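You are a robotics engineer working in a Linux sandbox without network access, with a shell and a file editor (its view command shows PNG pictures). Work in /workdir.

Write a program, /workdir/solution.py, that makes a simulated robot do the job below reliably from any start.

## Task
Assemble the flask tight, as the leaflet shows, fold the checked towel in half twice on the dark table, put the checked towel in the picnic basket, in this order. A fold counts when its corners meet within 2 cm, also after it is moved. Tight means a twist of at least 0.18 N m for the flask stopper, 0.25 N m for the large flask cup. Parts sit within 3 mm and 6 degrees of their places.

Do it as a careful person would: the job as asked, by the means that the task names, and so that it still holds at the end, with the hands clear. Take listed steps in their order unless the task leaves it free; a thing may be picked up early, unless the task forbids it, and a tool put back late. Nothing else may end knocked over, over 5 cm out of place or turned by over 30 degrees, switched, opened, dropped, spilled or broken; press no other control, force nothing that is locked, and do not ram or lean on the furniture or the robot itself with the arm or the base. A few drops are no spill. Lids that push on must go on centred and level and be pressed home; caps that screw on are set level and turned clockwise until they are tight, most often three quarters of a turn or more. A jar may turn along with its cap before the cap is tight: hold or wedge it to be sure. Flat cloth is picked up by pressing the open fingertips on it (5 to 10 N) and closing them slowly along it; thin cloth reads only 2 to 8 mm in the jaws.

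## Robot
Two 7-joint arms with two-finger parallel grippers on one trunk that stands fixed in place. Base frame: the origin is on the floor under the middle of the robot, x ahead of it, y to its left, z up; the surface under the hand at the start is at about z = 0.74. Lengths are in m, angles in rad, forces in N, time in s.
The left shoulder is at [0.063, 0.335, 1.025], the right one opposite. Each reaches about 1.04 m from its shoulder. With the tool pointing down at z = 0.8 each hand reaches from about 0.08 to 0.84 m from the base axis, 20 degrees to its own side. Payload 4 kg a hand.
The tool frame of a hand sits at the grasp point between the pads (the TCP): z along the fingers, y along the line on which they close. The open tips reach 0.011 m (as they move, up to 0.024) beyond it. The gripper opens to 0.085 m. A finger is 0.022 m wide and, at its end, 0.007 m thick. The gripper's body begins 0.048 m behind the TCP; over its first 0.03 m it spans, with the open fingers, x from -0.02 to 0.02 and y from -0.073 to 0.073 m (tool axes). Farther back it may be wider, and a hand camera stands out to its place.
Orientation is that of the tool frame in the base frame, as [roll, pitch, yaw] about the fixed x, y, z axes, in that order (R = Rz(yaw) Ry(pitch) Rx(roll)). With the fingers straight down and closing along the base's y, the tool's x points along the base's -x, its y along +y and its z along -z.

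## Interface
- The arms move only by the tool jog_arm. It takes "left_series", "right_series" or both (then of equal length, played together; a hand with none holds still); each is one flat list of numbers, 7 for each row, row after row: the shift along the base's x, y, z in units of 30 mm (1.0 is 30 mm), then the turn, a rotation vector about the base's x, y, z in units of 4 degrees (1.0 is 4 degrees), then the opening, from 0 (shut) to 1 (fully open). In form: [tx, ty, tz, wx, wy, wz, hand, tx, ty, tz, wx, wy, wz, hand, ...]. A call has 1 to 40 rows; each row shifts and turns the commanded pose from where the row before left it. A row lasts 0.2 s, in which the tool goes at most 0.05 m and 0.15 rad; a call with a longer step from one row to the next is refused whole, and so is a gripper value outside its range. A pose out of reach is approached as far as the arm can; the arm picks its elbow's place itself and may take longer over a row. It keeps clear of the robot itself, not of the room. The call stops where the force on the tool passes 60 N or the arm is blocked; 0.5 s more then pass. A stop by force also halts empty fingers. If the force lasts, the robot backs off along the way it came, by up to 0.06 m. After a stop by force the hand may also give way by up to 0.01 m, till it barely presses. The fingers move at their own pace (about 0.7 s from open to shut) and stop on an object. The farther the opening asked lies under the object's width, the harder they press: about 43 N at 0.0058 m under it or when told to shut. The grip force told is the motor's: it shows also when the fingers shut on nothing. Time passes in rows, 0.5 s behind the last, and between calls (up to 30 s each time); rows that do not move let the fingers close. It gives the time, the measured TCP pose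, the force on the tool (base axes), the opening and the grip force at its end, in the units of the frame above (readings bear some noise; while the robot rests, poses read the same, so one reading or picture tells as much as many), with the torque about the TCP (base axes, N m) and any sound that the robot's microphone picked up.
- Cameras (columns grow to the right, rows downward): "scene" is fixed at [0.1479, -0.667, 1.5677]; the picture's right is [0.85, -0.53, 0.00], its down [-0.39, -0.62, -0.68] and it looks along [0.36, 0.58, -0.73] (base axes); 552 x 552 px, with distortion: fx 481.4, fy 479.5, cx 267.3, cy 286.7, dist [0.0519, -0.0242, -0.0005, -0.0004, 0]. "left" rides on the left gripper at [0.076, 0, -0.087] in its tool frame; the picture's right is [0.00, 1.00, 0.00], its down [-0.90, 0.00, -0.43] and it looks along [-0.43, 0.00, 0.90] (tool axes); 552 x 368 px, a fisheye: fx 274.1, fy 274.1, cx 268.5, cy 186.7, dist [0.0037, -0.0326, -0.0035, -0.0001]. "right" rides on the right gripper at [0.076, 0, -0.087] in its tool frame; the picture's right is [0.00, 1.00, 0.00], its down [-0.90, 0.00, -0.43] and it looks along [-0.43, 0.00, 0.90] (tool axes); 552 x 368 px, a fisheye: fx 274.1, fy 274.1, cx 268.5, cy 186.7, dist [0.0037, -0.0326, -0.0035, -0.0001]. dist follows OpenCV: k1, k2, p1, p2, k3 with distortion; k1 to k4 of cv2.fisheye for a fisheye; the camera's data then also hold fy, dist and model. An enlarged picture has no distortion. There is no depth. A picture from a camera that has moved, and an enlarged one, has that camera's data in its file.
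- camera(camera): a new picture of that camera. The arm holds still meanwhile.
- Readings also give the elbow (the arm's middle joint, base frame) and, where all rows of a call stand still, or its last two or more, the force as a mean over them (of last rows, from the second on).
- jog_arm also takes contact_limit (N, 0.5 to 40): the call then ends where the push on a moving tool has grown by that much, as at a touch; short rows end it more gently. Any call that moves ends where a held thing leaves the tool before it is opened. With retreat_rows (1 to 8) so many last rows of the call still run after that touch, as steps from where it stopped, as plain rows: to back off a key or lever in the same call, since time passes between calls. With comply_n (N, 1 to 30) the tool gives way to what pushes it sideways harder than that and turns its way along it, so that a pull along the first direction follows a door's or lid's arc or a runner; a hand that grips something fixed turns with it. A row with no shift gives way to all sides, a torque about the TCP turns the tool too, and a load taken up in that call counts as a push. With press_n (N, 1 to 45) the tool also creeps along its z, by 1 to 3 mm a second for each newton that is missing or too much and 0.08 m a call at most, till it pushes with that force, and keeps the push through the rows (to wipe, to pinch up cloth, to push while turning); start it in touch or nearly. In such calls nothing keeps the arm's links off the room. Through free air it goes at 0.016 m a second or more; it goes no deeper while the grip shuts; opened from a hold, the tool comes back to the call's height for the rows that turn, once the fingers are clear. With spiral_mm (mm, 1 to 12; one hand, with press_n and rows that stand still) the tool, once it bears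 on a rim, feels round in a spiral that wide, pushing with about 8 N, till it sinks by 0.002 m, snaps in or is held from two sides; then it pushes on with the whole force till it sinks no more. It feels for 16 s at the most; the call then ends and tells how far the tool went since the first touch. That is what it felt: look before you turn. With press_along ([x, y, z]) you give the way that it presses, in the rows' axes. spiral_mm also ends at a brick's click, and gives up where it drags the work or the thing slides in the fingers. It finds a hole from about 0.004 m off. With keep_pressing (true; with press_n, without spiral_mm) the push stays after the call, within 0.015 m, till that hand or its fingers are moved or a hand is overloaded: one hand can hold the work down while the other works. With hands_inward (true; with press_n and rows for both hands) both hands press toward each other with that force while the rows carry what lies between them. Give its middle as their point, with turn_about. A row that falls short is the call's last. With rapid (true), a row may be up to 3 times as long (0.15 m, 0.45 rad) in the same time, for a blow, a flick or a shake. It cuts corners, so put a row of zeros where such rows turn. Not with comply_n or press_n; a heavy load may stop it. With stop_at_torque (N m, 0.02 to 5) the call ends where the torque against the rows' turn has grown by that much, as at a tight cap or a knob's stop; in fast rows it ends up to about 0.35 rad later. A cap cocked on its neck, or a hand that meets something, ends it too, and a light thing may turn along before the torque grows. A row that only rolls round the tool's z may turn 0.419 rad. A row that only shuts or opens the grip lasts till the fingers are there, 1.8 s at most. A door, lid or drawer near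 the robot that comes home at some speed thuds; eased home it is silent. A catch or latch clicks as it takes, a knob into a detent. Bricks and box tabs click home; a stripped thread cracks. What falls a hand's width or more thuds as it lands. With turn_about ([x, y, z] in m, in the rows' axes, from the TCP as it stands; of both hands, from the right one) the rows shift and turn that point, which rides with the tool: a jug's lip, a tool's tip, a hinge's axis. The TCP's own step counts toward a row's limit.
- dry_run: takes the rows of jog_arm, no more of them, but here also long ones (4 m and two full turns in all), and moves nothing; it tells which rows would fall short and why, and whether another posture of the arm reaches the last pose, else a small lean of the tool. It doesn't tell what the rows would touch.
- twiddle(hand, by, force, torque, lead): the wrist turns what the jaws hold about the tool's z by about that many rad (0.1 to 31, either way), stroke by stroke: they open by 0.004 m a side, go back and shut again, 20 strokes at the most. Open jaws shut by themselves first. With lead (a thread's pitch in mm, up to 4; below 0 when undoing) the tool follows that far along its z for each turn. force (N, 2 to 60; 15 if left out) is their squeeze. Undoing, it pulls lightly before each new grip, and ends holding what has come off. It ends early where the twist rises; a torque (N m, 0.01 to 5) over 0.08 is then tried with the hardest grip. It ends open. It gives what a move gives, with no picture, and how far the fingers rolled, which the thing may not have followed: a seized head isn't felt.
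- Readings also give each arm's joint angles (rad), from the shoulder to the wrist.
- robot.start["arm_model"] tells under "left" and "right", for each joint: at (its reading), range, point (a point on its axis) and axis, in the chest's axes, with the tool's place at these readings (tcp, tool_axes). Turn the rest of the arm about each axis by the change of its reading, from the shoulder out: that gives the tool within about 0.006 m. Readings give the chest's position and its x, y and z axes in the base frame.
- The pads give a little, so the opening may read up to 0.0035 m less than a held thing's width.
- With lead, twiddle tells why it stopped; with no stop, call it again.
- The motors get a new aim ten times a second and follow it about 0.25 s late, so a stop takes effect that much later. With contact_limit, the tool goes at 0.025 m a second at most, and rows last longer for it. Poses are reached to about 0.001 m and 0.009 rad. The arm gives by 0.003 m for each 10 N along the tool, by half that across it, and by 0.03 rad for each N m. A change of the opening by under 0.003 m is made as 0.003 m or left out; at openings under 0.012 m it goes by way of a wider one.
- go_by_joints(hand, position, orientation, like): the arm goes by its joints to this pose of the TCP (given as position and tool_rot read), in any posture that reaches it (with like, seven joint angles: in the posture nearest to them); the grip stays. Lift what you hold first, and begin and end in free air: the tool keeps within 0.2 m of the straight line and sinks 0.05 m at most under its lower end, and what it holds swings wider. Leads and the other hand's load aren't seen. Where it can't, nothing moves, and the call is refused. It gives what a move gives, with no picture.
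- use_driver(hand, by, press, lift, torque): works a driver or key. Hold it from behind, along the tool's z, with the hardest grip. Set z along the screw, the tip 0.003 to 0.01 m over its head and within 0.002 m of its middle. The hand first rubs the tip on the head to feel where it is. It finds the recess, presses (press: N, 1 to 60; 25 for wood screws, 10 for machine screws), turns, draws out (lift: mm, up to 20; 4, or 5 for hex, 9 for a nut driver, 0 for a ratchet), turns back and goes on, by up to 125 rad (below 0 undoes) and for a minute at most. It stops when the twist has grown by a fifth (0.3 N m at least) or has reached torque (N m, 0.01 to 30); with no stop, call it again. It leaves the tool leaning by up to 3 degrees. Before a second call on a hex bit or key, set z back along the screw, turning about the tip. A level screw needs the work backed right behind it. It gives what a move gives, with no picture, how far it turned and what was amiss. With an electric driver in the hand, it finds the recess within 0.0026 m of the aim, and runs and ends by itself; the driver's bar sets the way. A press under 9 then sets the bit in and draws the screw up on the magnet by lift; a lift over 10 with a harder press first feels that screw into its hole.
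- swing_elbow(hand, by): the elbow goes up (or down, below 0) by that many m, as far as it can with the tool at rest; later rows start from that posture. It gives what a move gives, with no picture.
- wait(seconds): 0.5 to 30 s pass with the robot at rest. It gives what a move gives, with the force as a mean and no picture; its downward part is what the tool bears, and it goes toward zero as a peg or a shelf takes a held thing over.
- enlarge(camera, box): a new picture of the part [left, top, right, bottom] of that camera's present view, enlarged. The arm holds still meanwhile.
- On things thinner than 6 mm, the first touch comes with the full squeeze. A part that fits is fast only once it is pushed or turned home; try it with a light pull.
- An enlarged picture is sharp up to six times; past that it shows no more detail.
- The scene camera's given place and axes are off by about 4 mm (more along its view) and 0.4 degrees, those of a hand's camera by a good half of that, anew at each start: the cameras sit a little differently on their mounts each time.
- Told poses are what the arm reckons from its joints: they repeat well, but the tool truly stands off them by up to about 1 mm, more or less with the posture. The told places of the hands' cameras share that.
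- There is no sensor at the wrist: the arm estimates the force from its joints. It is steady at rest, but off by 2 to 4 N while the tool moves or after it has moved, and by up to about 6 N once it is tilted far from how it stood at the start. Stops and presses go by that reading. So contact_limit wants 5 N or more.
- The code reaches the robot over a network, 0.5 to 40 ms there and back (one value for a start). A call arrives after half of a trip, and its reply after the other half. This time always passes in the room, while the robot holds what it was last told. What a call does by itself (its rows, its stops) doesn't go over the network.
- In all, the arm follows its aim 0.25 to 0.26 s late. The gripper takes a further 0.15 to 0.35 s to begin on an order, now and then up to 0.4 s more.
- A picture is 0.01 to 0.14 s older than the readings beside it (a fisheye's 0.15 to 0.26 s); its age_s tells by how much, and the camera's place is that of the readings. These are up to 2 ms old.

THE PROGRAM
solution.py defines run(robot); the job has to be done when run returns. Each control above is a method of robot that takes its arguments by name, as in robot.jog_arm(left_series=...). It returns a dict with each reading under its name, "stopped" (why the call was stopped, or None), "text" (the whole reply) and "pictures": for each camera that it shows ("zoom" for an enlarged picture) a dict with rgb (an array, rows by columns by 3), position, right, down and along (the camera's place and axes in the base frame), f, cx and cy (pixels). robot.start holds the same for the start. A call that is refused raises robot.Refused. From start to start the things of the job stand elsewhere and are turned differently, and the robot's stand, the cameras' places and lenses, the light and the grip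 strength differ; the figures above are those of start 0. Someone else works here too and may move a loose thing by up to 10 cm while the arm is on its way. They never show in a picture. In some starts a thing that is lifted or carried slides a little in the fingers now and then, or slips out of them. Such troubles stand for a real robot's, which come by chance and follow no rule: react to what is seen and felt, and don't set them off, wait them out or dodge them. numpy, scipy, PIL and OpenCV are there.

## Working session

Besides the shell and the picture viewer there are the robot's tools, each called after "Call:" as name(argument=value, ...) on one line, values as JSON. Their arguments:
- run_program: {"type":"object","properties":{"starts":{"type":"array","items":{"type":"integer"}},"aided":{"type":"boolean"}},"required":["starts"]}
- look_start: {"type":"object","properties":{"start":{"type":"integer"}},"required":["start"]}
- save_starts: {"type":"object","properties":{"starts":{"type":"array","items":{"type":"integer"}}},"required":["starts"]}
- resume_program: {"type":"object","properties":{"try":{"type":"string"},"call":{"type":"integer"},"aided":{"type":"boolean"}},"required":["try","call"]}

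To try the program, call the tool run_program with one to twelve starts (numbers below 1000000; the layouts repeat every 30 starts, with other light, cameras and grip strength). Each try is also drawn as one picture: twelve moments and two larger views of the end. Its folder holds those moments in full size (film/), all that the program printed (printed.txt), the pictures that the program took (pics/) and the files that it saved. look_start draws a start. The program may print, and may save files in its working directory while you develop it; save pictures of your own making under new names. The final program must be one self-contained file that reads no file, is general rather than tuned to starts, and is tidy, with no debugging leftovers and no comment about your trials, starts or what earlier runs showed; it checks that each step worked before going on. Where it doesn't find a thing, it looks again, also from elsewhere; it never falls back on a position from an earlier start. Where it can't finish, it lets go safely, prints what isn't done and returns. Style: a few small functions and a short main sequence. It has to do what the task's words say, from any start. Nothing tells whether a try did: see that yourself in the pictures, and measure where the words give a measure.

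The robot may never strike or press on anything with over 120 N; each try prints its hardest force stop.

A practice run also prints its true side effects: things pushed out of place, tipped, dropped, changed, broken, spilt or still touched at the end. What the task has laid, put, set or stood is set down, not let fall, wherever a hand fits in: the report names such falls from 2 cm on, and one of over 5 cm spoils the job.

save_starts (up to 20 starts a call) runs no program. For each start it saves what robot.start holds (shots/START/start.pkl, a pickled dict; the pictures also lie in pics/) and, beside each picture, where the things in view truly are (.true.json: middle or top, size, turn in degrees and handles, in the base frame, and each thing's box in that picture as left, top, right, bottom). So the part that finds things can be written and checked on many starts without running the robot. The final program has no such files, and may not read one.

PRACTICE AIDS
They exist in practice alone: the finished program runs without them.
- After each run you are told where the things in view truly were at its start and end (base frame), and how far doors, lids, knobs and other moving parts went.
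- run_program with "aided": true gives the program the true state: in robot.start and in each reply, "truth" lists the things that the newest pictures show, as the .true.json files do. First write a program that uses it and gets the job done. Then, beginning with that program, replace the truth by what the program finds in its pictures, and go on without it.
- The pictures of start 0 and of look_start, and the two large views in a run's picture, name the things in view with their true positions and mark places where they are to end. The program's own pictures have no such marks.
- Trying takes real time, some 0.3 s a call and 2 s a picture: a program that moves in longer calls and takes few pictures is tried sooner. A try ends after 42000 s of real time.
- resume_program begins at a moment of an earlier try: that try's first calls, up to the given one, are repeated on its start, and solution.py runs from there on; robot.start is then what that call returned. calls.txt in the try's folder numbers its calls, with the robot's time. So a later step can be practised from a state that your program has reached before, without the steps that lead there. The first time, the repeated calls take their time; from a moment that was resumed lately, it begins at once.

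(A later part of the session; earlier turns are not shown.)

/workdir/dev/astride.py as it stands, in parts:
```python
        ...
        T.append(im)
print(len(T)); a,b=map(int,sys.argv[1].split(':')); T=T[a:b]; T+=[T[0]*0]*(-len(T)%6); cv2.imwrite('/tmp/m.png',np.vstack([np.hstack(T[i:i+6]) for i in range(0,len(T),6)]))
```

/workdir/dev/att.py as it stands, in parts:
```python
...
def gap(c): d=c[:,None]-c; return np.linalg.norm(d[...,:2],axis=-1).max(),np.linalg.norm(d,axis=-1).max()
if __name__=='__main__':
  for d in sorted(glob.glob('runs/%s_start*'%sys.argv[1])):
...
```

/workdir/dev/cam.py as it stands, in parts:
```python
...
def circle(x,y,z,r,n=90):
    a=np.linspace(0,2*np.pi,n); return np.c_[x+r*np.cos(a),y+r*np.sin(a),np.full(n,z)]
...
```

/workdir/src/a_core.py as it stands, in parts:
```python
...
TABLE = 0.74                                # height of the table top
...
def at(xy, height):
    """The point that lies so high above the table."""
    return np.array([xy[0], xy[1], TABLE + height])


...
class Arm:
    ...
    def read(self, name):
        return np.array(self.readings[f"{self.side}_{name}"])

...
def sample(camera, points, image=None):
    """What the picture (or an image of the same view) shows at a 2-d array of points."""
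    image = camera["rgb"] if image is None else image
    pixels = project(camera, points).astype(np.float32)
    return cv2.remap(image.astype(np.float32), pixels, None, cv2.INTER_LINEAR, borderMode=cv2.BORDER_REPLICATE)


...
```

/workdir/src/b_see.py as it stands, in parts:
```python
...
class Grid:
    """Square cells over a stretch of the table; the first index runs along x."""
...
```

```bash
cd /workdir && cat src/a_core.py && sed -n 1,110p src/b_see.py
```

```text
"""Assemble the tea flask, fold the checked towel twice and lay it in the picnic basket."""
from collections import namedtuple

import cv2
import numpy as np
from scipy import ndimage, optimize
from scipy.spatial.transform import Rotation

TABLE = 0.74                                # height of the table top
STAND = 0.16                                # how far the robot's own stand reaches ahead
JAWS = 0.085                                # widest opening
LENS = np.array([0.076, 0.0, -0.087])       # hand camera in the tool frame
PALM = 0.047                                # from the TCP back to the gripper's body
UPPER, FORE = 0.421, 0.314                  # lengths of upper arm and forearm
UP = np.array([0.0, 0.0, 1.0])
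FLIP = np.diag([1.0, -1.0, -1.0])


class Failure(Exception):
    """A step could not be done."""


class Mishap(Failure):
    """A step went wrong, but is worth another try."""


# ---------------------------------------------------------------- geometry

def at(xy, height):
    """The point that lies so high above the table."""
    return np.array([xy[0], xy[1], TABLE + height])


def heading(angle):
    return np.array([np.cos(angle), np.sin(angle)])


def bearing(vector):
    return np.arctan2(vector[1], vector[0])


def wrap(angle):
    return (angle + np.pi) % (2 * np.pi) - np.pi


def length(vector):
    return np.linalg.norm(vector, axis=-1)


def tool_axes(attitude):
    """Tool frame for (yaw, pitch, roll). At zero it points down with its camera on the +x side;
    pitch swings the fingertips toward the camera's side, roll swings them to the left of it."""
    yaw, pitch, roll = attitude
    return Rotation.from_euler("ZYX", [yaw, -pitch, roll]).as_matrix() @ FLIP


def tip_reach(width):
    """How far the fingertips stand beyond the TCP at this opening."""
    return np.sqrt(0.0575 ** 2 - (width / 2 - 0.0052) ** 2) - 0.0333


# ---------------------------------------------------------------- arms

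class Arm:
    """One arm with its gripper and camera; both arms share one dict of readings."""

    def __init__(self, robot, side, readings):
        self.robot, self.side, self.readings = robot, side, readings
        self.winding = -1 if side == "left" else 1
        self.shoulder = np.array([0.06, -0.33 * self.winding, 1.025])
        self.width = min(self.opening, JAWS)
        self.lens_error = np.zeros(3)
        self.load = self.wood = None
        self.lens = self.picture()
        self.lens_axes = {name: self.axes.T @ self.lens[name] for name in ("right", "down", "along")}
        self.resync()

    def read(self, name):
        return np.array(self.readings[f"{self.side}_{name}"])

    @property
    def position(self):
        return self.read("position")

    @property
    def axes(self):
        return Rotation.from_euler("xyz", self.read("tool_rot")).as_matrix()

    @property
    def opening(self):
        return float(self.read("opening"))

    def call(self, control, **arguments):
        reply = getattr(self.robot, control)(**arguments)
        self.readings.update(reply)
        return reply

    def resync(self):
        """Take the measured pose as the commanded one, with the yaw wound as the last joint is."""
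        yaw, pitch, roll = Rotation.from_matrix(self.axes @ FLIP).as_euler("ZYX")
        wrist = self.position - 0.31 * self.axes[:, 2]
        wound = bearing(wrist - self.read("elbow")) + self.winding * self.read("joint angles")[6]
        self.aim = self.position
        self.attitude = np.array([wound + wrap(yaw - wound), -pitch, roll])

    def posture(self, position, attitude, margin=0.0):
        """The joint angles for a pose with the elbow straight up, or None if it is too near or too far."""
        axes = tool_axes(attitude)
        span = position - 0.31 * axes[:, 2] - self.shoulder
        reach = length(span)
        if not 0.245 + margin < reach < 0.735 - margin:
            return None
        lean = np.arccos(span[2] / reach) - np.arccos((reach ** 2 + UPPER ** 2 - FORE ** 2) / (2 * UPPER * reach))
        bend = np.arccos((reach ** 2 - UPPER ** 2 - FORE ** 2) / (2 * UPPER * FORE))
        forearm = Rotation.from_euler("ZY", [bearing(span), lean + bend])
        roll, flex, spin = (forearm.inv() * Rotation.from_matrix(axes @ np.diag([-1, -1, 1]))).as_euler("ZYZ")
        if abs(roll) > np.pi / 2:
            roll, flex, spin = wrap(roll + np.pi), -flex, wrap(spin + np.pi)
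        return np.array([bearing(span) * self.winding, lean, 0, bend, -roll * self.winding, flex, -spin * self.winding])

    def reaches(self, position, attitude, margin=0.015):
        """Whether the arm gets to this pose with some play left in its joints."""
        joints = self.posture(position, attitude, margin)
        return joints is not None and abs(joints[5]) < 1.95 and abs(attitude[0] - joints[0] * self.winding) < 2.7

    def swing(self, position, attitude):
        """Go by the joints to a pose in free air, or just above it, ending with the elbow up; True if that worked."""
        for goal in (position + rise * UP for rise in (0, 0.02, 0.04) if self.reaches(position + rise * UP, attitude, 0)):
            try:
                reply = self.call("go_by_joints", hand=self.side, position=goal.tolist(), like=self.posture(goal, attitude).tolist(),
                                  orientation=Rotation.from_matrix(tool_axes(attitude)).as_euler("xyz").tolist())
            except self.robot.Refused:
                log("swing refused", goal, attitude)
                continue
            self.aim, self.attitude = goal, np.array(attitude)
            if reply["stopped"]:
                self.resync()
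            return not reply["stopped"]
        return False

    def rows(self, poses, widths=None):
        """Rows of jog_arm that lead through these (position, attitude) poses."""
        rows, here, axes = [], self.aim, tool_axes(self.attitude)
        for (position, attitude), width in zip(poses, widths or [self.width] * len(poses)):
            turned = tool_axes(attitude)
            turn = Rotation.from_matrix(turned @ axes.T).as_rotvec(degrees=True)
            rows += [*(position - here) / 0.03, *turn / 4, width / JAWS]
            here, axes = position, turned
        return [float(value) for value in rows]

    def line(self, position=None, attitude=None, step=0.04, count=None, start=None):
        """Evenly spaced poses from the present (or the given) pose to another."""
        here, held = start or (self.aim, self.attitude)
        position = here if position is None else np.asarray(position, float)
        attitude = held if attitude is None else np.asarray(attitude, float)
        count = count or int(max(length(position - here) / step, np.abs(attitude - held).sum() / 0.14)) + 1
        return [(here + (position - here) * k / count, held + (attitude - held) * k / count)
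                for k in range(1, count + 1)]

    def go(self, position=None, attitude=None, step=0.04, pause=0, **options):
        poses = self.line(position, attitude, step)
        return play({self: poses + poses[-1:] * pause}, **options)

    def grip(self, width):
        self.width = float(np.clip(width, 0, JAWS))
        return self.go()

    def settle(self, position, attitude):
        """Go to a pose and trim away what the joints' friction leaves over."""
        self.go(position, attitude, pause=1)
        for _ in range(4):
            miss = position - self.position
            lean = Rotation.from_matrix(tool_axes(attitude) @ self.axes.T).as_rotvec()
            if length(miss[:2]) < 0.0004 and length(lean[:2]) < 0.005:
                break
            row = [*0.7 * miss / 0.03, *0.5 * np.degrees(lean) / 4, self.width / JAWS]
            self.call("jog_arm", **{f"{self.side}_series": [float(value) for value in row]})

    def corrected(self, view):
        return dict(view, position=view["position"] - self.axes @ self.lens_error)

    def picture(self):
        return self.corrected(self.call("camera", camera=self.side)["pictures"][self.side])

    def close_up(self, centre, radius):
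        """An enlarged picture of the level disc around this point."""
        camera = dict(self.lens, position=self.position + self.axes @ LENS,
                      **{name: self.axes @ axis for name, axis in self.lens_axes.items()})
        outline = project(camera, centre + radius * SPOKES)
        box = np.clip([outline.min(0), outline.max(0)], 0, camera["rgb"].shape[1::-1]).ravel()
        return self.corrected(self.call("enlarge", camera=self.side, box=[int(v) for v in box])["pictures"]["zoom"])


def play(paths, **options):
    """Move one arm or both through their poses; True if all of them were reached."""
    count = max(map(len, paths.values()))
    paths = {arm: poses + poses[-1:] * (count - len(poses)) for arm, poses in paths.items()}
    for first in range(0, count, 40):
        part = {arm: poses[first:first + 40] for arm, poses in paths.items()}
        series = {f"{arm.side}_series": arm.rows(poses) for arm, poses in part.items()}
        reply = next(iter(paths)).call("jog_arm", **series, **options)
        arrived = not reply["stopped"] and "out of reach" not in reply["text"]
        for arm, poses in part.items():
            arm.aim, arm.attitude = poses[-1]
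            if not arrived or "press_n" in options:
                arm.resync()
        if not arrived:
            return False
    return True


# ---------------------------------------------------------------- pictures

SPOKES = np.array([[*heading(angle), 0] for angle in np.linspace(0, 2 * np.pi, 72, endpoint=False)])


def project(camera, points):
    """Pixel (column, row) of base-frame points."""
    offset = np.asarray(points) - camera["position"]
    x, y, z = (offset @ camera[name] for name in ("right", "down", "along"))
    if camera.get("model") == "fisheye":
        off_axis = np.hypot(x, y) + 1e-9
        angle = np.arctan2(off_axis, z)
        scale = angle * np.polyval([*camera["dist"][::-1], 1], angle ** 2) / off_axis
    else:
        scale = 1 / np.maximum(z, 1e-6)
    return np.stack([camera["cx"] + camera["f"] * x * scale,
                     camera["cy"] + camera.get("fy", camera["f"]) * y * scale], -1)


def sample(camera, points, image=None):
    """What the picture (or an image of the same view) shows at a 2-d array of points."""
    image = camera["rgb"] if image is None else image
    pixels = project(camera, points).astype(np.float32)
    return cv2.remap(image.astype(np.float32), pixels, None, cv2.INTER_LINEAR, borderMode=cv2.BORDER_REPLICATE)


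def rim_contrast(camera, centre, radii):
    """For each radius, how strongly the colour changes across that circle, all the way round."""
    polar = np.sqrt(sample(camera, centre + SPOKES[:, None] * radii[:, None]))
    return length(np.gradient(cv2.GaussianBlur(polar, (7, 1), 1.3), axis=1).mean(0))


def fit_rims(camera, guess, rims, span=0.006):
    """Centre of the level concentric rims near the guess, and how clear they are."""
    def contrast(shift, pitch):
        radii = np.arange(min(rims) - 0.0012, max(rims) + 0.0012, pitch)
        profile = rim_contrast(camera, guess + np.append(shift, 0) / 1000, radii)
        return sum(profile[np.abs(radii - rim) < 0.0007].max() for rim in rims)

    steps = np.arange(-span, span + 1e-6, 0.001) * 1000
    rough = max((np.array([x, y]) for x in steps for y in steps), key=lambda shift: contrast(shift, 0.0004))
    simplex = rough + [[0, 0], [0.5, 0], [0, 0.5]]
    best = optimize.minimize(lambda shift: -contrast(shift, 0.0001), rough, method="Nelder-Mead",
                             options={"initial_simplex": simplex, "xatol": 0.02, "fatol": 1e-3})
    return guess + np.append(best.x, 0) / 1000, -best.fun


def in_view(camera, points):
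    """Which points a hand camera sees past its open fingers."""
    column, row = np.moveaxis(project(camera, points), -1, 0)
    u, v = (column - camera["cx"]) / camera["f"], (row - camera["cy"]) / camera["f"]
    return (np.hypot(u, v) < 0.93) & (row > 1) & (v < 0.5) & ((v < 0.11) | (np.abs(u) < 0.26))


def tones(rgb, wood):
    """Log lightness, redness and blueness, each against the table's colour."""
    red, green, blue = np.moveaxis(np.log((rgb + 4.0) / (wood + 4.0)), -1, 0)
    return np.stack([green, red - green, blue - green], -1).astype(np.float32)


def wood_colour(camera):
    """The table's colour in this picture."""
    pixels = camera["rgb"][::3, ::3].reshape(-1, 3).astype(float) + 1
    red, green, blue = pixels.T
    brown = (red > 1.25 * green) & (red < 1.65 * green) & (green > 1.2 * blue) & (green < 1.7 * blue) & (red > 45)
    return np.median(pixels[brown] if brown.sum() > 200 else pixels, axis=0)


def blend(views, points, feature=lambda image: image):
    """The tones (or a feature of them) at a 2-d array of points, mostly from the pictures that look steeply on them."""
    total, weight = 0, 1e-9
    for view in views:
        rays = view["position"] - points
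        share = (in_view(view, points) * (rays[..., 2] / length(rays)) ** 4)[..., None]
        total += share * feature(tones(sample(view, points), wood_colour(view)))
        weight += share
    return total / weight


def edginess(image):
    """The log strength of the clearest edge near each cell."""
    image = cv2.GaussianBlur(image * np.float32([0.6, 1.5, 1]), (0, 0), 1)
    edges = length(np.concatenate(np.gradient(image, axis=(0, 1)), -1))
    return np.log(cv2.dilate(edges, disc(2)) + 0.005)[..., None]


def annulus(inner, outer, pitch):
    """A filter that takes the mean between two radii."""
    steps = np.arange(-round(outer / pitch) - 1, round(outer / pitch) + 2) * pitch
    radius = np.hypot(*np.meshgrid(steps, steps))
    weights = np.clip(np.minimum(radius - inner, outer - radius) / pitch + 0.5, 0, 1)
    return (weights / weights.sum()).astype(np.float32)


def disc(radius):
    return cv2.getStructuringElement(cv2.MORPH_ELLIPSE, (2 * radius + 1, 2 * radius + 1))


class Grid:
    """Square cells over a stretch of the table; the first index runs along x."""

    def __init__(self, low, high, pitch):
        self.low, self.pitch = np.array(low, float), pitch
        self.xy = np.stack(np.meshgrid(*(np.arange(a, b, pitch) for a, b in zip(low, high)), indexing="ij"), -1)
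        self.shape = self.xy.shape[:2]

    def level(self, height):
        return np.dstack([self.xy, np.full(self.shape, TABLE + height)])

    def places(self, cells):
        """Where these cells lie, given in OpenCV's order."""
        return self.low + cells.reshape(-1, 2)[:, ::-1] * self.pitch

    def lookup(self, values, xy):
        index = np.moveaxis((np.asarray(xy)[..., :2] - self.low) / self.pitch, -1, 0)
        return ndimage.map_coordinates(values, index.reshape(2, -1), order=1, mode="nearest").reshape(index.shape[1:])


def hull(mask):
    """The filled convex hull of a mask."""
    filled = np.zeros(mask.shape, np.uint8)
    if mask.any():
        cv2.fillConvexPoly(filled, cv2.convexHull(cv2.findNonZero(mask.astype(np.uint8))), 1)
    return filled > 0


def blobs(mask):
    """The connected pieces of a mask, largest first."""
    labels, count = ndimage.label(mask)
    sizes = np.bincount(labels.ravel())[1:]
    return [labels == index + 1 for index in np.argsort(-sizes)[:20]] if count else []


def morph(mask, operation, radius):
    return cv2.morphologyEx(mask.astype(np.uint8), operation, disc(radius)) > 0


def peaks(grid, score, least, count):
    """The places of the highest separate peaks of a score."""
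    cells = np.argwhere((score == ndimage.maximum_filter(score, round(0.04 / grid.pitch))) & (score > least))
    cells = sorted(map(tuple, cells), key=lambda cell: -score[cell])[:count]
    V["scores"] = [score[cell] for cell in cells]
    return [grid.xy[cell] for cell in cells]


# ---------------------------------------------------------------- the flask's parts

# Sizes in m. radius: of the outline; waist: where the pads take it, so far (hold) under its top;
# hole, rim: radii of the top face; tone: that face's colour, as tones() gives it; clear: the least contrast of its rims;
# seat: height of the part's foot in the finished flask; thread: how far it screws down to that.
Part = namedtuple("Part", "name radius waist hold hole rim height tone clear seat thread")
FLASK = Part("tea flask", 0.0303, 0.0234, 0.028, 0.0148, 0.0176, 0.162, (0.55, -0.32, 0.29), 0.27, 0.000, 0)
SLEEVE = Part("cork sleeve", 0.0303, 0.0303, 0.008, 0.0273, 0.0303, 0.060, (0.25, -0.04, -0.05), 0.25, 0.030, 0)
BAND = Part("grip band", 0.0303, 0.0303, 0.010, 0.0273, 0.0303, 0.018, (0.42, -0.08, -0.65), 0.3, 0.090, 0)
RING = Part("shoulder ring", 0.0282, 0.0282, 0.008, 0.0239, 0.0282, 0.010, (0.15, 0.20, -0.12), 0.3, 0.130, 0)
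```

```bash
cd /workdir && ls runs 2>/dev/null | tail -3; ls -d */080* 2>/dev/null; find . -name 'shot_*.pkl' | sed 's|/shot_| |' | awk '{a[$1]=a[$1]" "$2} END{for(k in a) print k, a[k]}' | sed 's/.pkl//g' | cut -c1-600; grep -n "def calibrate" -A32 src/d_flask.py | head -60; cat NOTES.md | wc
```

```text
080_start93
080_start94
080_start98
runs/080_start100
runs/080_start103
runs/080_start106
runs/080_start109
runs/080_start111
runs/080_start112
runs/080_start114
runs/080_start117
runs/080_start119
runs/080_start93
runs/080_start94
runs/080_start98
./runs/080_start117  0_flat_fr 1_strip_fr 1_flat_nl 0_strip_nr 1_strip_nr 0_flat_nl 0_flat_nr 0_strip_fl 0_strip_nl 1_flat_nr 1_strip_nl 1_strip_fl 1_flat_fl 0_strip_fr 0_flat_fl 1_flat_fr
./runs/080_start109  0_flat_fr 0_packet_m 0_strip_nr 0_basket_k 0_flat_nl 0_flat_nr 0_strip_fl 0_strip_nl 0_packet_u 0_strip_fr 0_basket_v 0_packet_v 0_packet_k 0_basket_u 0_flat_fl 0_basket_m
./runs/080_start94  2_packet_u 1_packet_m 0_flat_fr 1_strip_fr 1_flat_nl 1_basket_v 1_packet_k 0_strip_nr 2_flat_nl 1_packet_v 1_strip_nr 0_flat_nl 0_flat_nr 0_strip_fl 2_strip_nr 0_strip_nl 1_basket_u 2_flat_fl 1_basket_m 1_flat_nr 1_strip_nl 1_strip_fl 1_flat_fl 2_strip_fr 2_packet_m 0_strip_fr 2_packet_k 2_strip_nl 1_basket_k 0_flat_fl 2_flat_fr 1_packet_u 2_flat_nr 2_strip_fl 1_flat_fr 2_packet_v
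./runs/080_start100  0_flat_fr 0_packet_m 0_strip_nr 0_basket_k 0_flat_nl 0_flat_nr 0_strip_fl 0_strip_nl 0_packet_u 0_strip_fr 0_basket_v 0_packet_v 0_packet_k 0_basket_u 0_flat_fl 0_basket_m
./runs/080_start98  0_flat_fr 0_flat_nl 0_flat_nr 0_flat_fl
./runs/080_start111  1_packet_m 0_flat_fr 1_strip_fr 0_packet_m 1_flat_nl 1_basket_v 1_packet_k 0_strip_nr 0_basket_k 1_packet_v 1_strip_nr 0_flat_nl 0_flat_nr 0_strip_fl 0_strip_nl 0_packet_u 1_basket_u 1_basket_m 1_flat_nr 1_strip_nl 1_strip_fl 1_flat_fl 0_strip_fr 0_basket_v 0_packet_v 0_packet_k 1_basket_k 0_basket_u 0_flat_fl 1_packet_u 0_basket_m 1_flat_fr
./runs/080_start103  2_packet_u 1_packet_m 0_flat_fr 1_strip_fr 2_basket_k 1_flat_nl 1_basket_v 1_packet_k 0_strip_nr 2_flat_nl 1_packet_v 1_strip_nr 0_flat_nl 0_flat_nr 0_strip_fl 2_basket_v 2_strip_nr 0_strip_nl 2_basket_m 2_basket_u 1_basket_u 2_flat_fl 1_basket_m 1_flat_nr 1_strip_nl 1_strip_fl 1_flat_fl 2_strip_fr 2_packet_m 0_strip_fr 2_packet_k 2_strip_nl 1_basket_k 0_flat_fl 2_flat_fr 1_packet_u 2_flat_nr 2_strip_fl 1_flat_fr 2_packet_v
./runs/080_start114  0_flat_fr 0_packet_m 0_strip_nr 0_basket_k 0_flat_nl 0_flat_nr 0_strip_fl 0_strip_nl 0_packet_u 0_strip_fr 0_basket_v 0_packet_v 0_packet_k 0_basket_u 0_flat_fl 0_basket_m
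303:def calibrate(arm, table, point, sight):
304-    """Find a camera's sideways error by looking down on a point from three sides; sight() tells where it seems to be."""
305-    equations, sightings = [], []
306-    for turn in (-1.4, 0, 1.4):
307-        attitude = np.array([bearing(point - arm.shoulder) + turn, 0, 0])
308-        travel(arm, table, lens_over(point, attitude), attitude, pause=3)
309-        sightings.append(sight())
310-        equations.append(np.hstack([np.eye(2), arm.axes[:2, :2]]))
311-    solution, residue = np.linalg.lstsq(np.vstack(equations), np.hstack(sightings), rcond=None)[:2]
312-    log("calibrate", arm.side, solution, np.sqrt(residue))
313-    if residue[0] > 0.001 ** 2:
314-        raise Mishap("the camera's sightings disagree")
315-    arm.lens_error += np.append(solution[2:], 0)
316-
317-
318:def calibrate_on_flask(arms, table):
319-    def sight():
320-        seen = measure(arms[0], flask)
321-        if not seen:
322-            raise Mishap("the flask went out of sight")
323-        return seen.xy
324-
325-    flask = find(*arms, table, FLASK.name)
326-    calibrate(arms[0], table, at(flask.xy, FLASK.height), sight)
327-
328-
329-def set_up(arms, table, apart):
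330-    """Stand the flask where both arms can work on it, unless it is there and so far from the loose parts."""
331-    xy = table.things[FLASK.name].xy
332-    if table.things[FLASK.name].tilt != 0 or not workable(arms, table, xy) or table.apart(xy, [FLASK.name]) < apart:
333-        move(arms, table, FLASK.name, work_spots(arms, table))
334-
335-
336-def in_hand(arm):
337-    """The edges on the load's top as the hand camera sees them, on a grid that is fixed in the hand."""
338-    part, hang = arm.load
339-    arm.go(pause=1)
340-    top = arm.position + arm.axes[:, 2] * (hang - part.height)
341-    cells = Grid([-part.rim - 0.008] * 2, [part.rim + 0.008] * 2, 0.0003).xy
342-    view = np.sqrt(sample(arm.close_up(top, part.rim + 0.012), top + cells @ arm.axes[:, :2].T))
343-    edges = np.sqrt(length(np.concatenate(np.gradient(cv2.GaussianBlur(view, (0, 0), 1.5), axis=(0, 1)), -1)))
344-    return edges, length(cells)
345-
346-
347-def slip(part, before, after):
348-    """How far the load's top has shifted between two sights of it in the hand."""
349-    (first, radius), (second, _), inner = before, after, (slice(20, -20),) * 2
350-    rims = np.min([np.abs(radius - rim) for rim in rims_of(part)], 0) < 0.005
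     83    2474   14406
```

```bash
cd /workdir && cat > dev/shots.py <<'EOF'
import sys,glob,pickle,numpy as np,cv2
exec(open('/workdir/src/a_core.py').read()); exec(open('/workdir/src/b_see.py').read()); V={}
def load(pat,run='080'):
    out=[]
    for f in sorted(glob.glob(f'/workdir/runs/{run}_start*/shot_{pat}.pkl')):
        v,c,xy,lay=pickle.load(open(f,'rb')); out.append((f.split('start')[1].replace('/shot_','.')[:-4],v,c,np.array(xy)))
    return out
def level(v,xy,r=0.036,pitch=0.0003,z=0.004):
    g=Grid(xy[:2]-r,xy[:2]+r,pitch); return g,sample(v,g.level(z))
def tile(name,v,c,xy,r=0.036,n=240,z=0.004,marks=()):
    g,im=level(v,xy,r,2*r/n,z); im=np.clip(im*(150/np.percentile(im,70)).clip(0.7,2.5),0,255).astype(np.uint8)[:n,:n][::-1,::-1,::-1].copy()
    px=lambda p:tuple(int(round(t)) for t in (n-1-(np.array(p[:2])-g.low)/g.pitch)[::-1])
    if c is not None:
        for k,p in enumerate(c):
            o=v['position']; q=o+(p-o)*(o[2]-TABLE-z)/(o[2]-p[2])
            cv2.circle(im,px(q),4,(255,0,0),1); cv2.putText(im,'%d:%d'%(k,round(1000*(p[2]-TABLE))),(px(q)[0]+5,px(q)[1]-3),0,0.38,(255,0,0),1)
    for p in marks: cv2.drawMarker(im,px(p),(0,255,0),cv2.MARKER_CROSS,9,1)
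    cv2.putText(im,name,(3,12),0,0.42,(0,255,0),1); return im
def sheet(ts,w=6,f='/tmp/m.png'):
    ts=ts+[ts[0]*0]*(-len(ts)%w); cv2.imwrite(f,np.vstack([np.hstack(ts[i:i+w]) for i in range(0,len(ts),w)]))
if __name__=='__main__':
    S=load(sys.argv[1]); a,b=(int(x) for x in sys.argv[2].split(':')) if len(sys.argv)>2 else (0,24)
    print(len(S)); sheet([tile(*s) for s in S[a:b]])
EOF
python3 dev/shots.py '*_flat_n?' 0:30
```

```text
28
```

View /tmp/m.png

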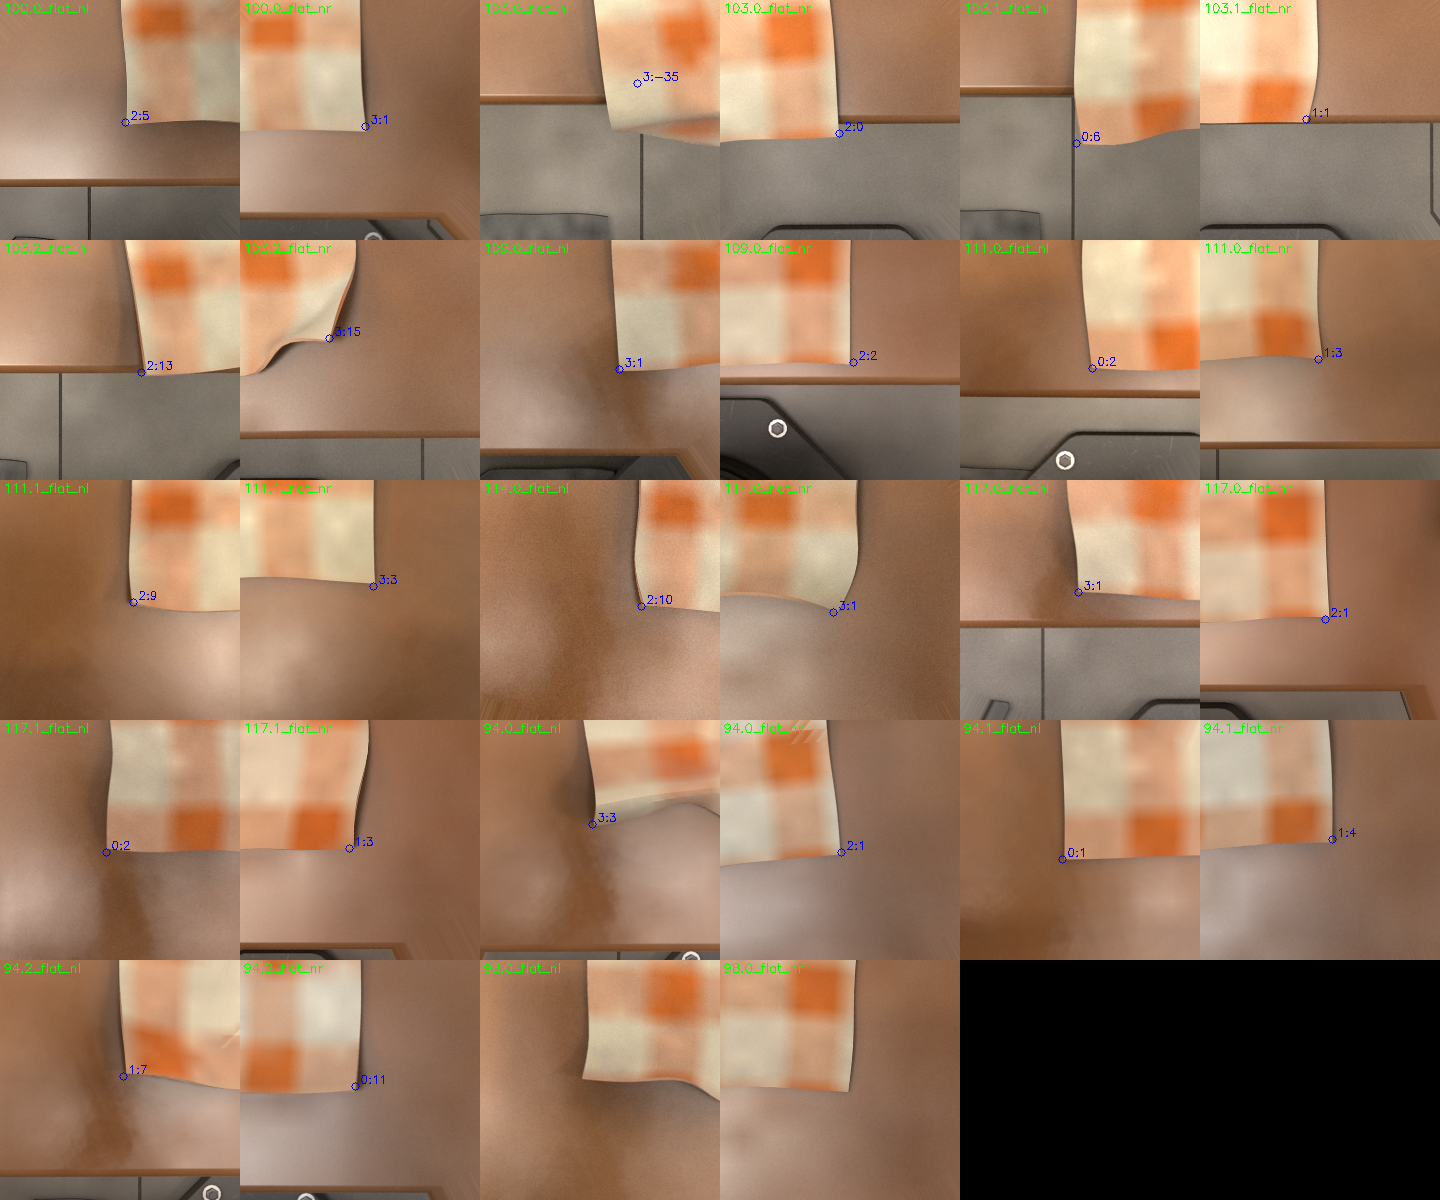

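```bash
cd /workdir && python3 dev/shots.py '*_?a?ket_k' 0:30
```

```text
17
```

View /tmp/m.png

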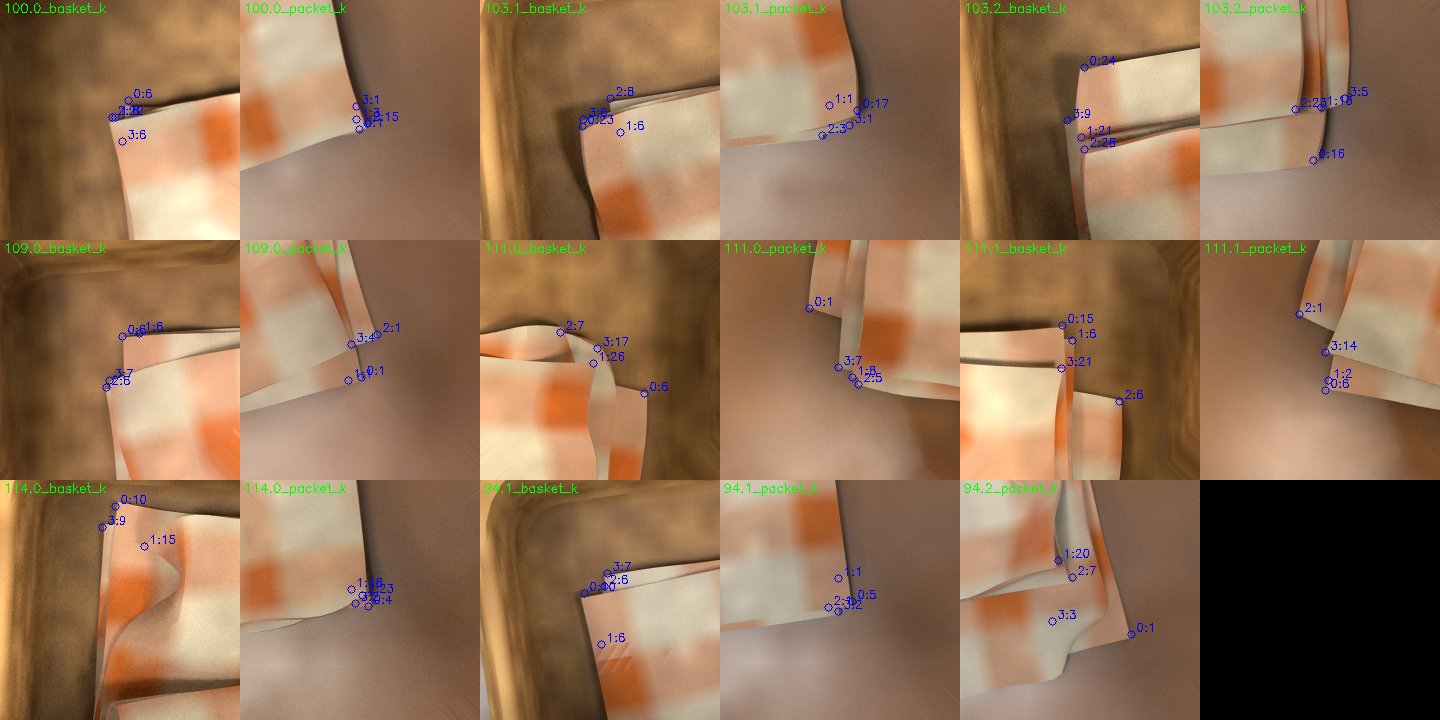

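```bash
cd /workdir && python3 - <<'EOF'
import sys; sys.path.insert(0,'dev')
from shots import *
S=load('*_m'); sheet([tile(n,v,c,xy,0.14,290) for n,v,c,xy in S][:15],5)
print([ (n,v['rgb'].shape,round(v['f'])) for n,v,c,xy in S[:2]],[ (n,v['rgb'].shape,round(v['f']),v['position']-at(xy,0)) for n,v,c,xy in load('*_k')[:2]])
EOF
grep -h "patted" -B3 runs/080_start*/log.txt | grep -v "^--" | grep -E "patted|RESULT" | cut -c1-170; grep -n "^BASKET" src/*.py
```

```text
[('100.0_basket_m', (552, 552, 3), 560), ('100.0_packet_m', (552, 552, 3), 561)] [('100.0_basket_k', (552, 552, 3), 1005, array([-0.00125527,  0.00307582,  0.19099744])), ('100.0_packet_k', (552, 552, 3), 1005, array([-3.80841468e-05,  3.60513001e-03,  1.90790223e-01]))]
RESULT t 640.0 real 2173 [[707,-174,6],[702,-170,8],[702,-169,22],[695,-172,6]] open 0.25 
   patted t 662.6 real 2220 [[708,-169,6],[704,-166,8],[705,-164,19],[696,-168,6]] open 0.26 
RESULT t 849.2 real 2718 [[751,-190,23],[749,-201,6],[759,-198,8],[753,-190,6]] open 0.26 
   patted t 871.2 real 2753 [[751,-190,22],[749,-201,6],[759,-198,8],[753,-189,6]] open 0.26 
RESULT t 1466.0 real 5590 [[763,-196,24],[744,-195,21],[741,-196,28],[749,-191,9]] open 0.27 
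   patted t 1487.9 real 5619 [[763,-195,23],[744,-194,19],[742,-196,26],[749,-191,10]] open 0.27 
RESULT t 693.7 real 2176 [[612,-934,6],[621,-919,26],[630,-909,7],[625,-920,17]] open 0.27 
   patted t 717.9 real 2219 [[611,-935,6],[623,-921,18],[631,-915,9],[628,-925,13]] open 0.27 
RESULT t 1453.9 real 5492 [[640,-922,15],[636,-925,6],[618,-939,6],[628,-922,21]] open 0.27 
   patted t 1477.8 real 5522 [[640,-922,14],[637,-925,7],[618,-939,6],[628,-922,19]] open 0.27 
src/c_table.py:7:BASKET = (0.29, 0.205, 0.055)               # its length, width and height
```

View /tmp/m.png

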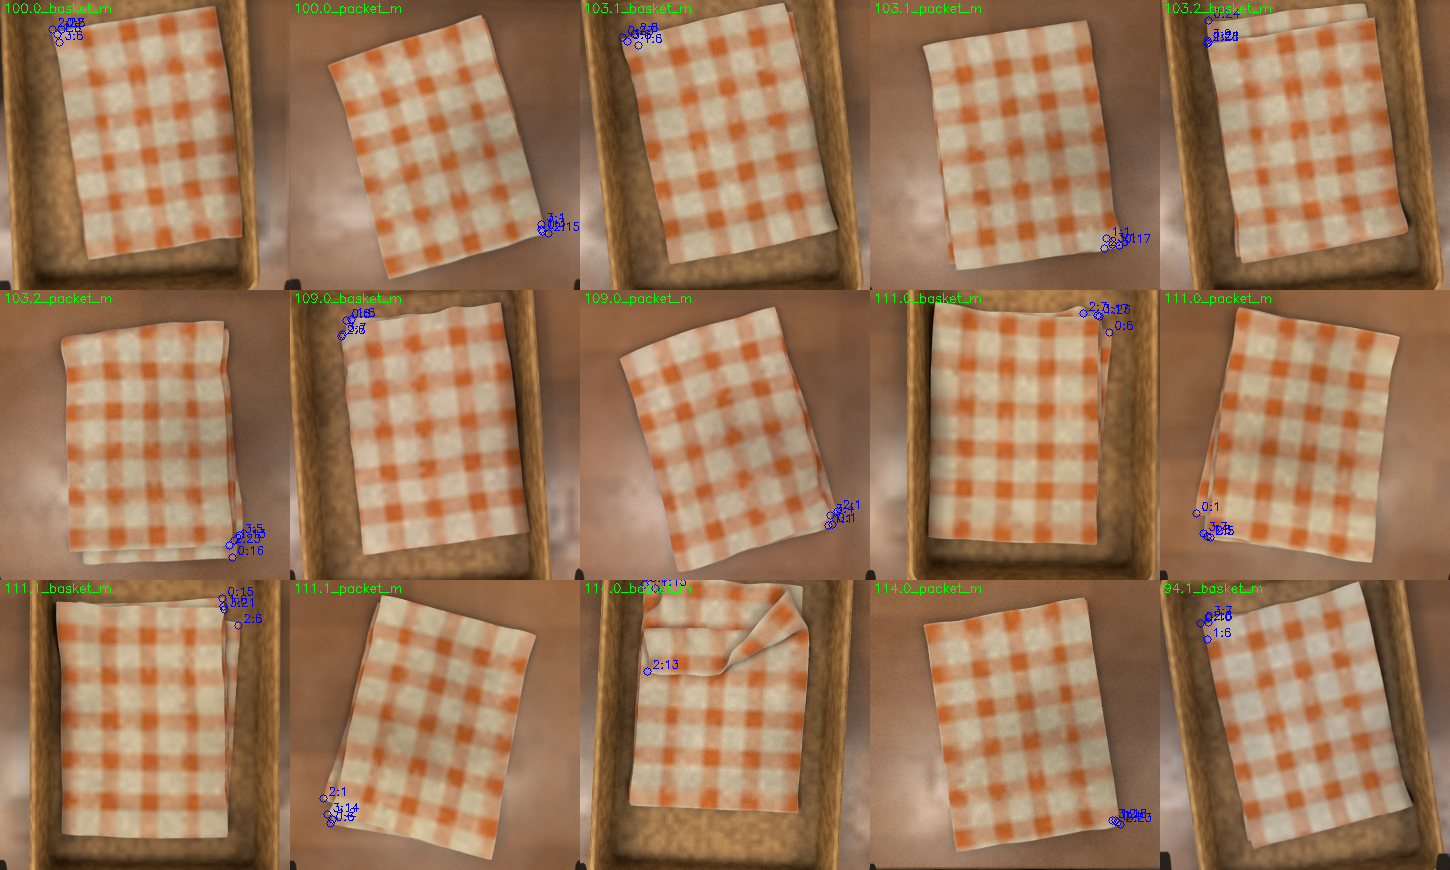

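```bash
cd /workdir && python3 - <<'EOF'
import sys; sys.path.insert(0,'dev')
from shots import *
S=load('*_?a?ket_[uv]'); sheet([tile(n,v,c,xy,0.04,170) for n,v,c,xy in S],8)
EOF
```

```text
(no output)
```

View /tmp/m.png

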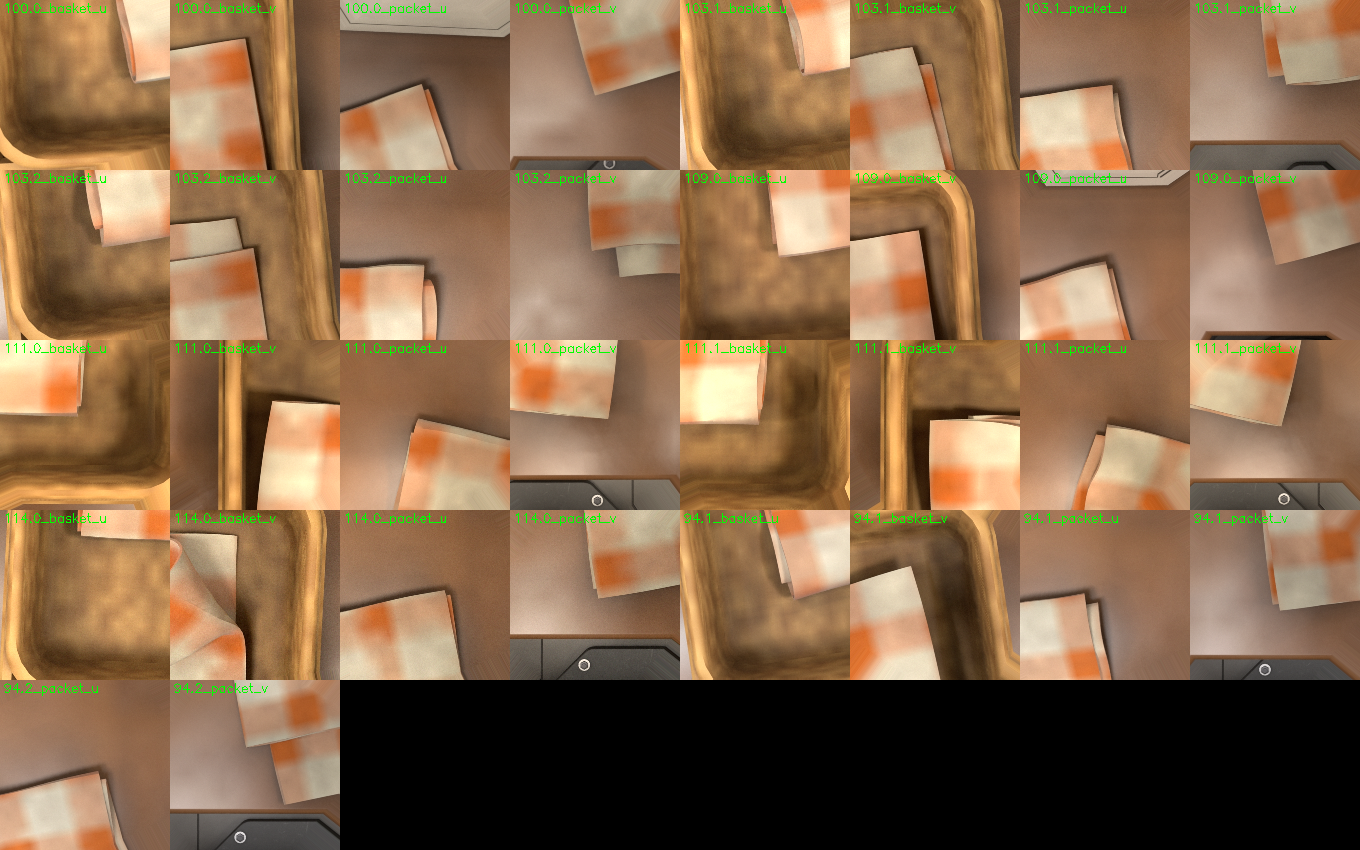

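```bash
cd /workdir && python3 - <<'EOF'
import sys; sys.path.insert(0,'dev')
from shots import *
S={s[0]:s for s in load('*_flat_f?')+load('*_strip_n?')}
keys=sorted({k.split('_')[0] for k in S}); T=[]
for k in keys:
    if k+'_strip_nl' in S: T+=[tile(*S[k+t],0.045,180) for t in ('_flat_fl','_strip_nl','_flat_fr','_strip_nr')]
sheet(T,8)
EOF
```

```text
(no output)
```

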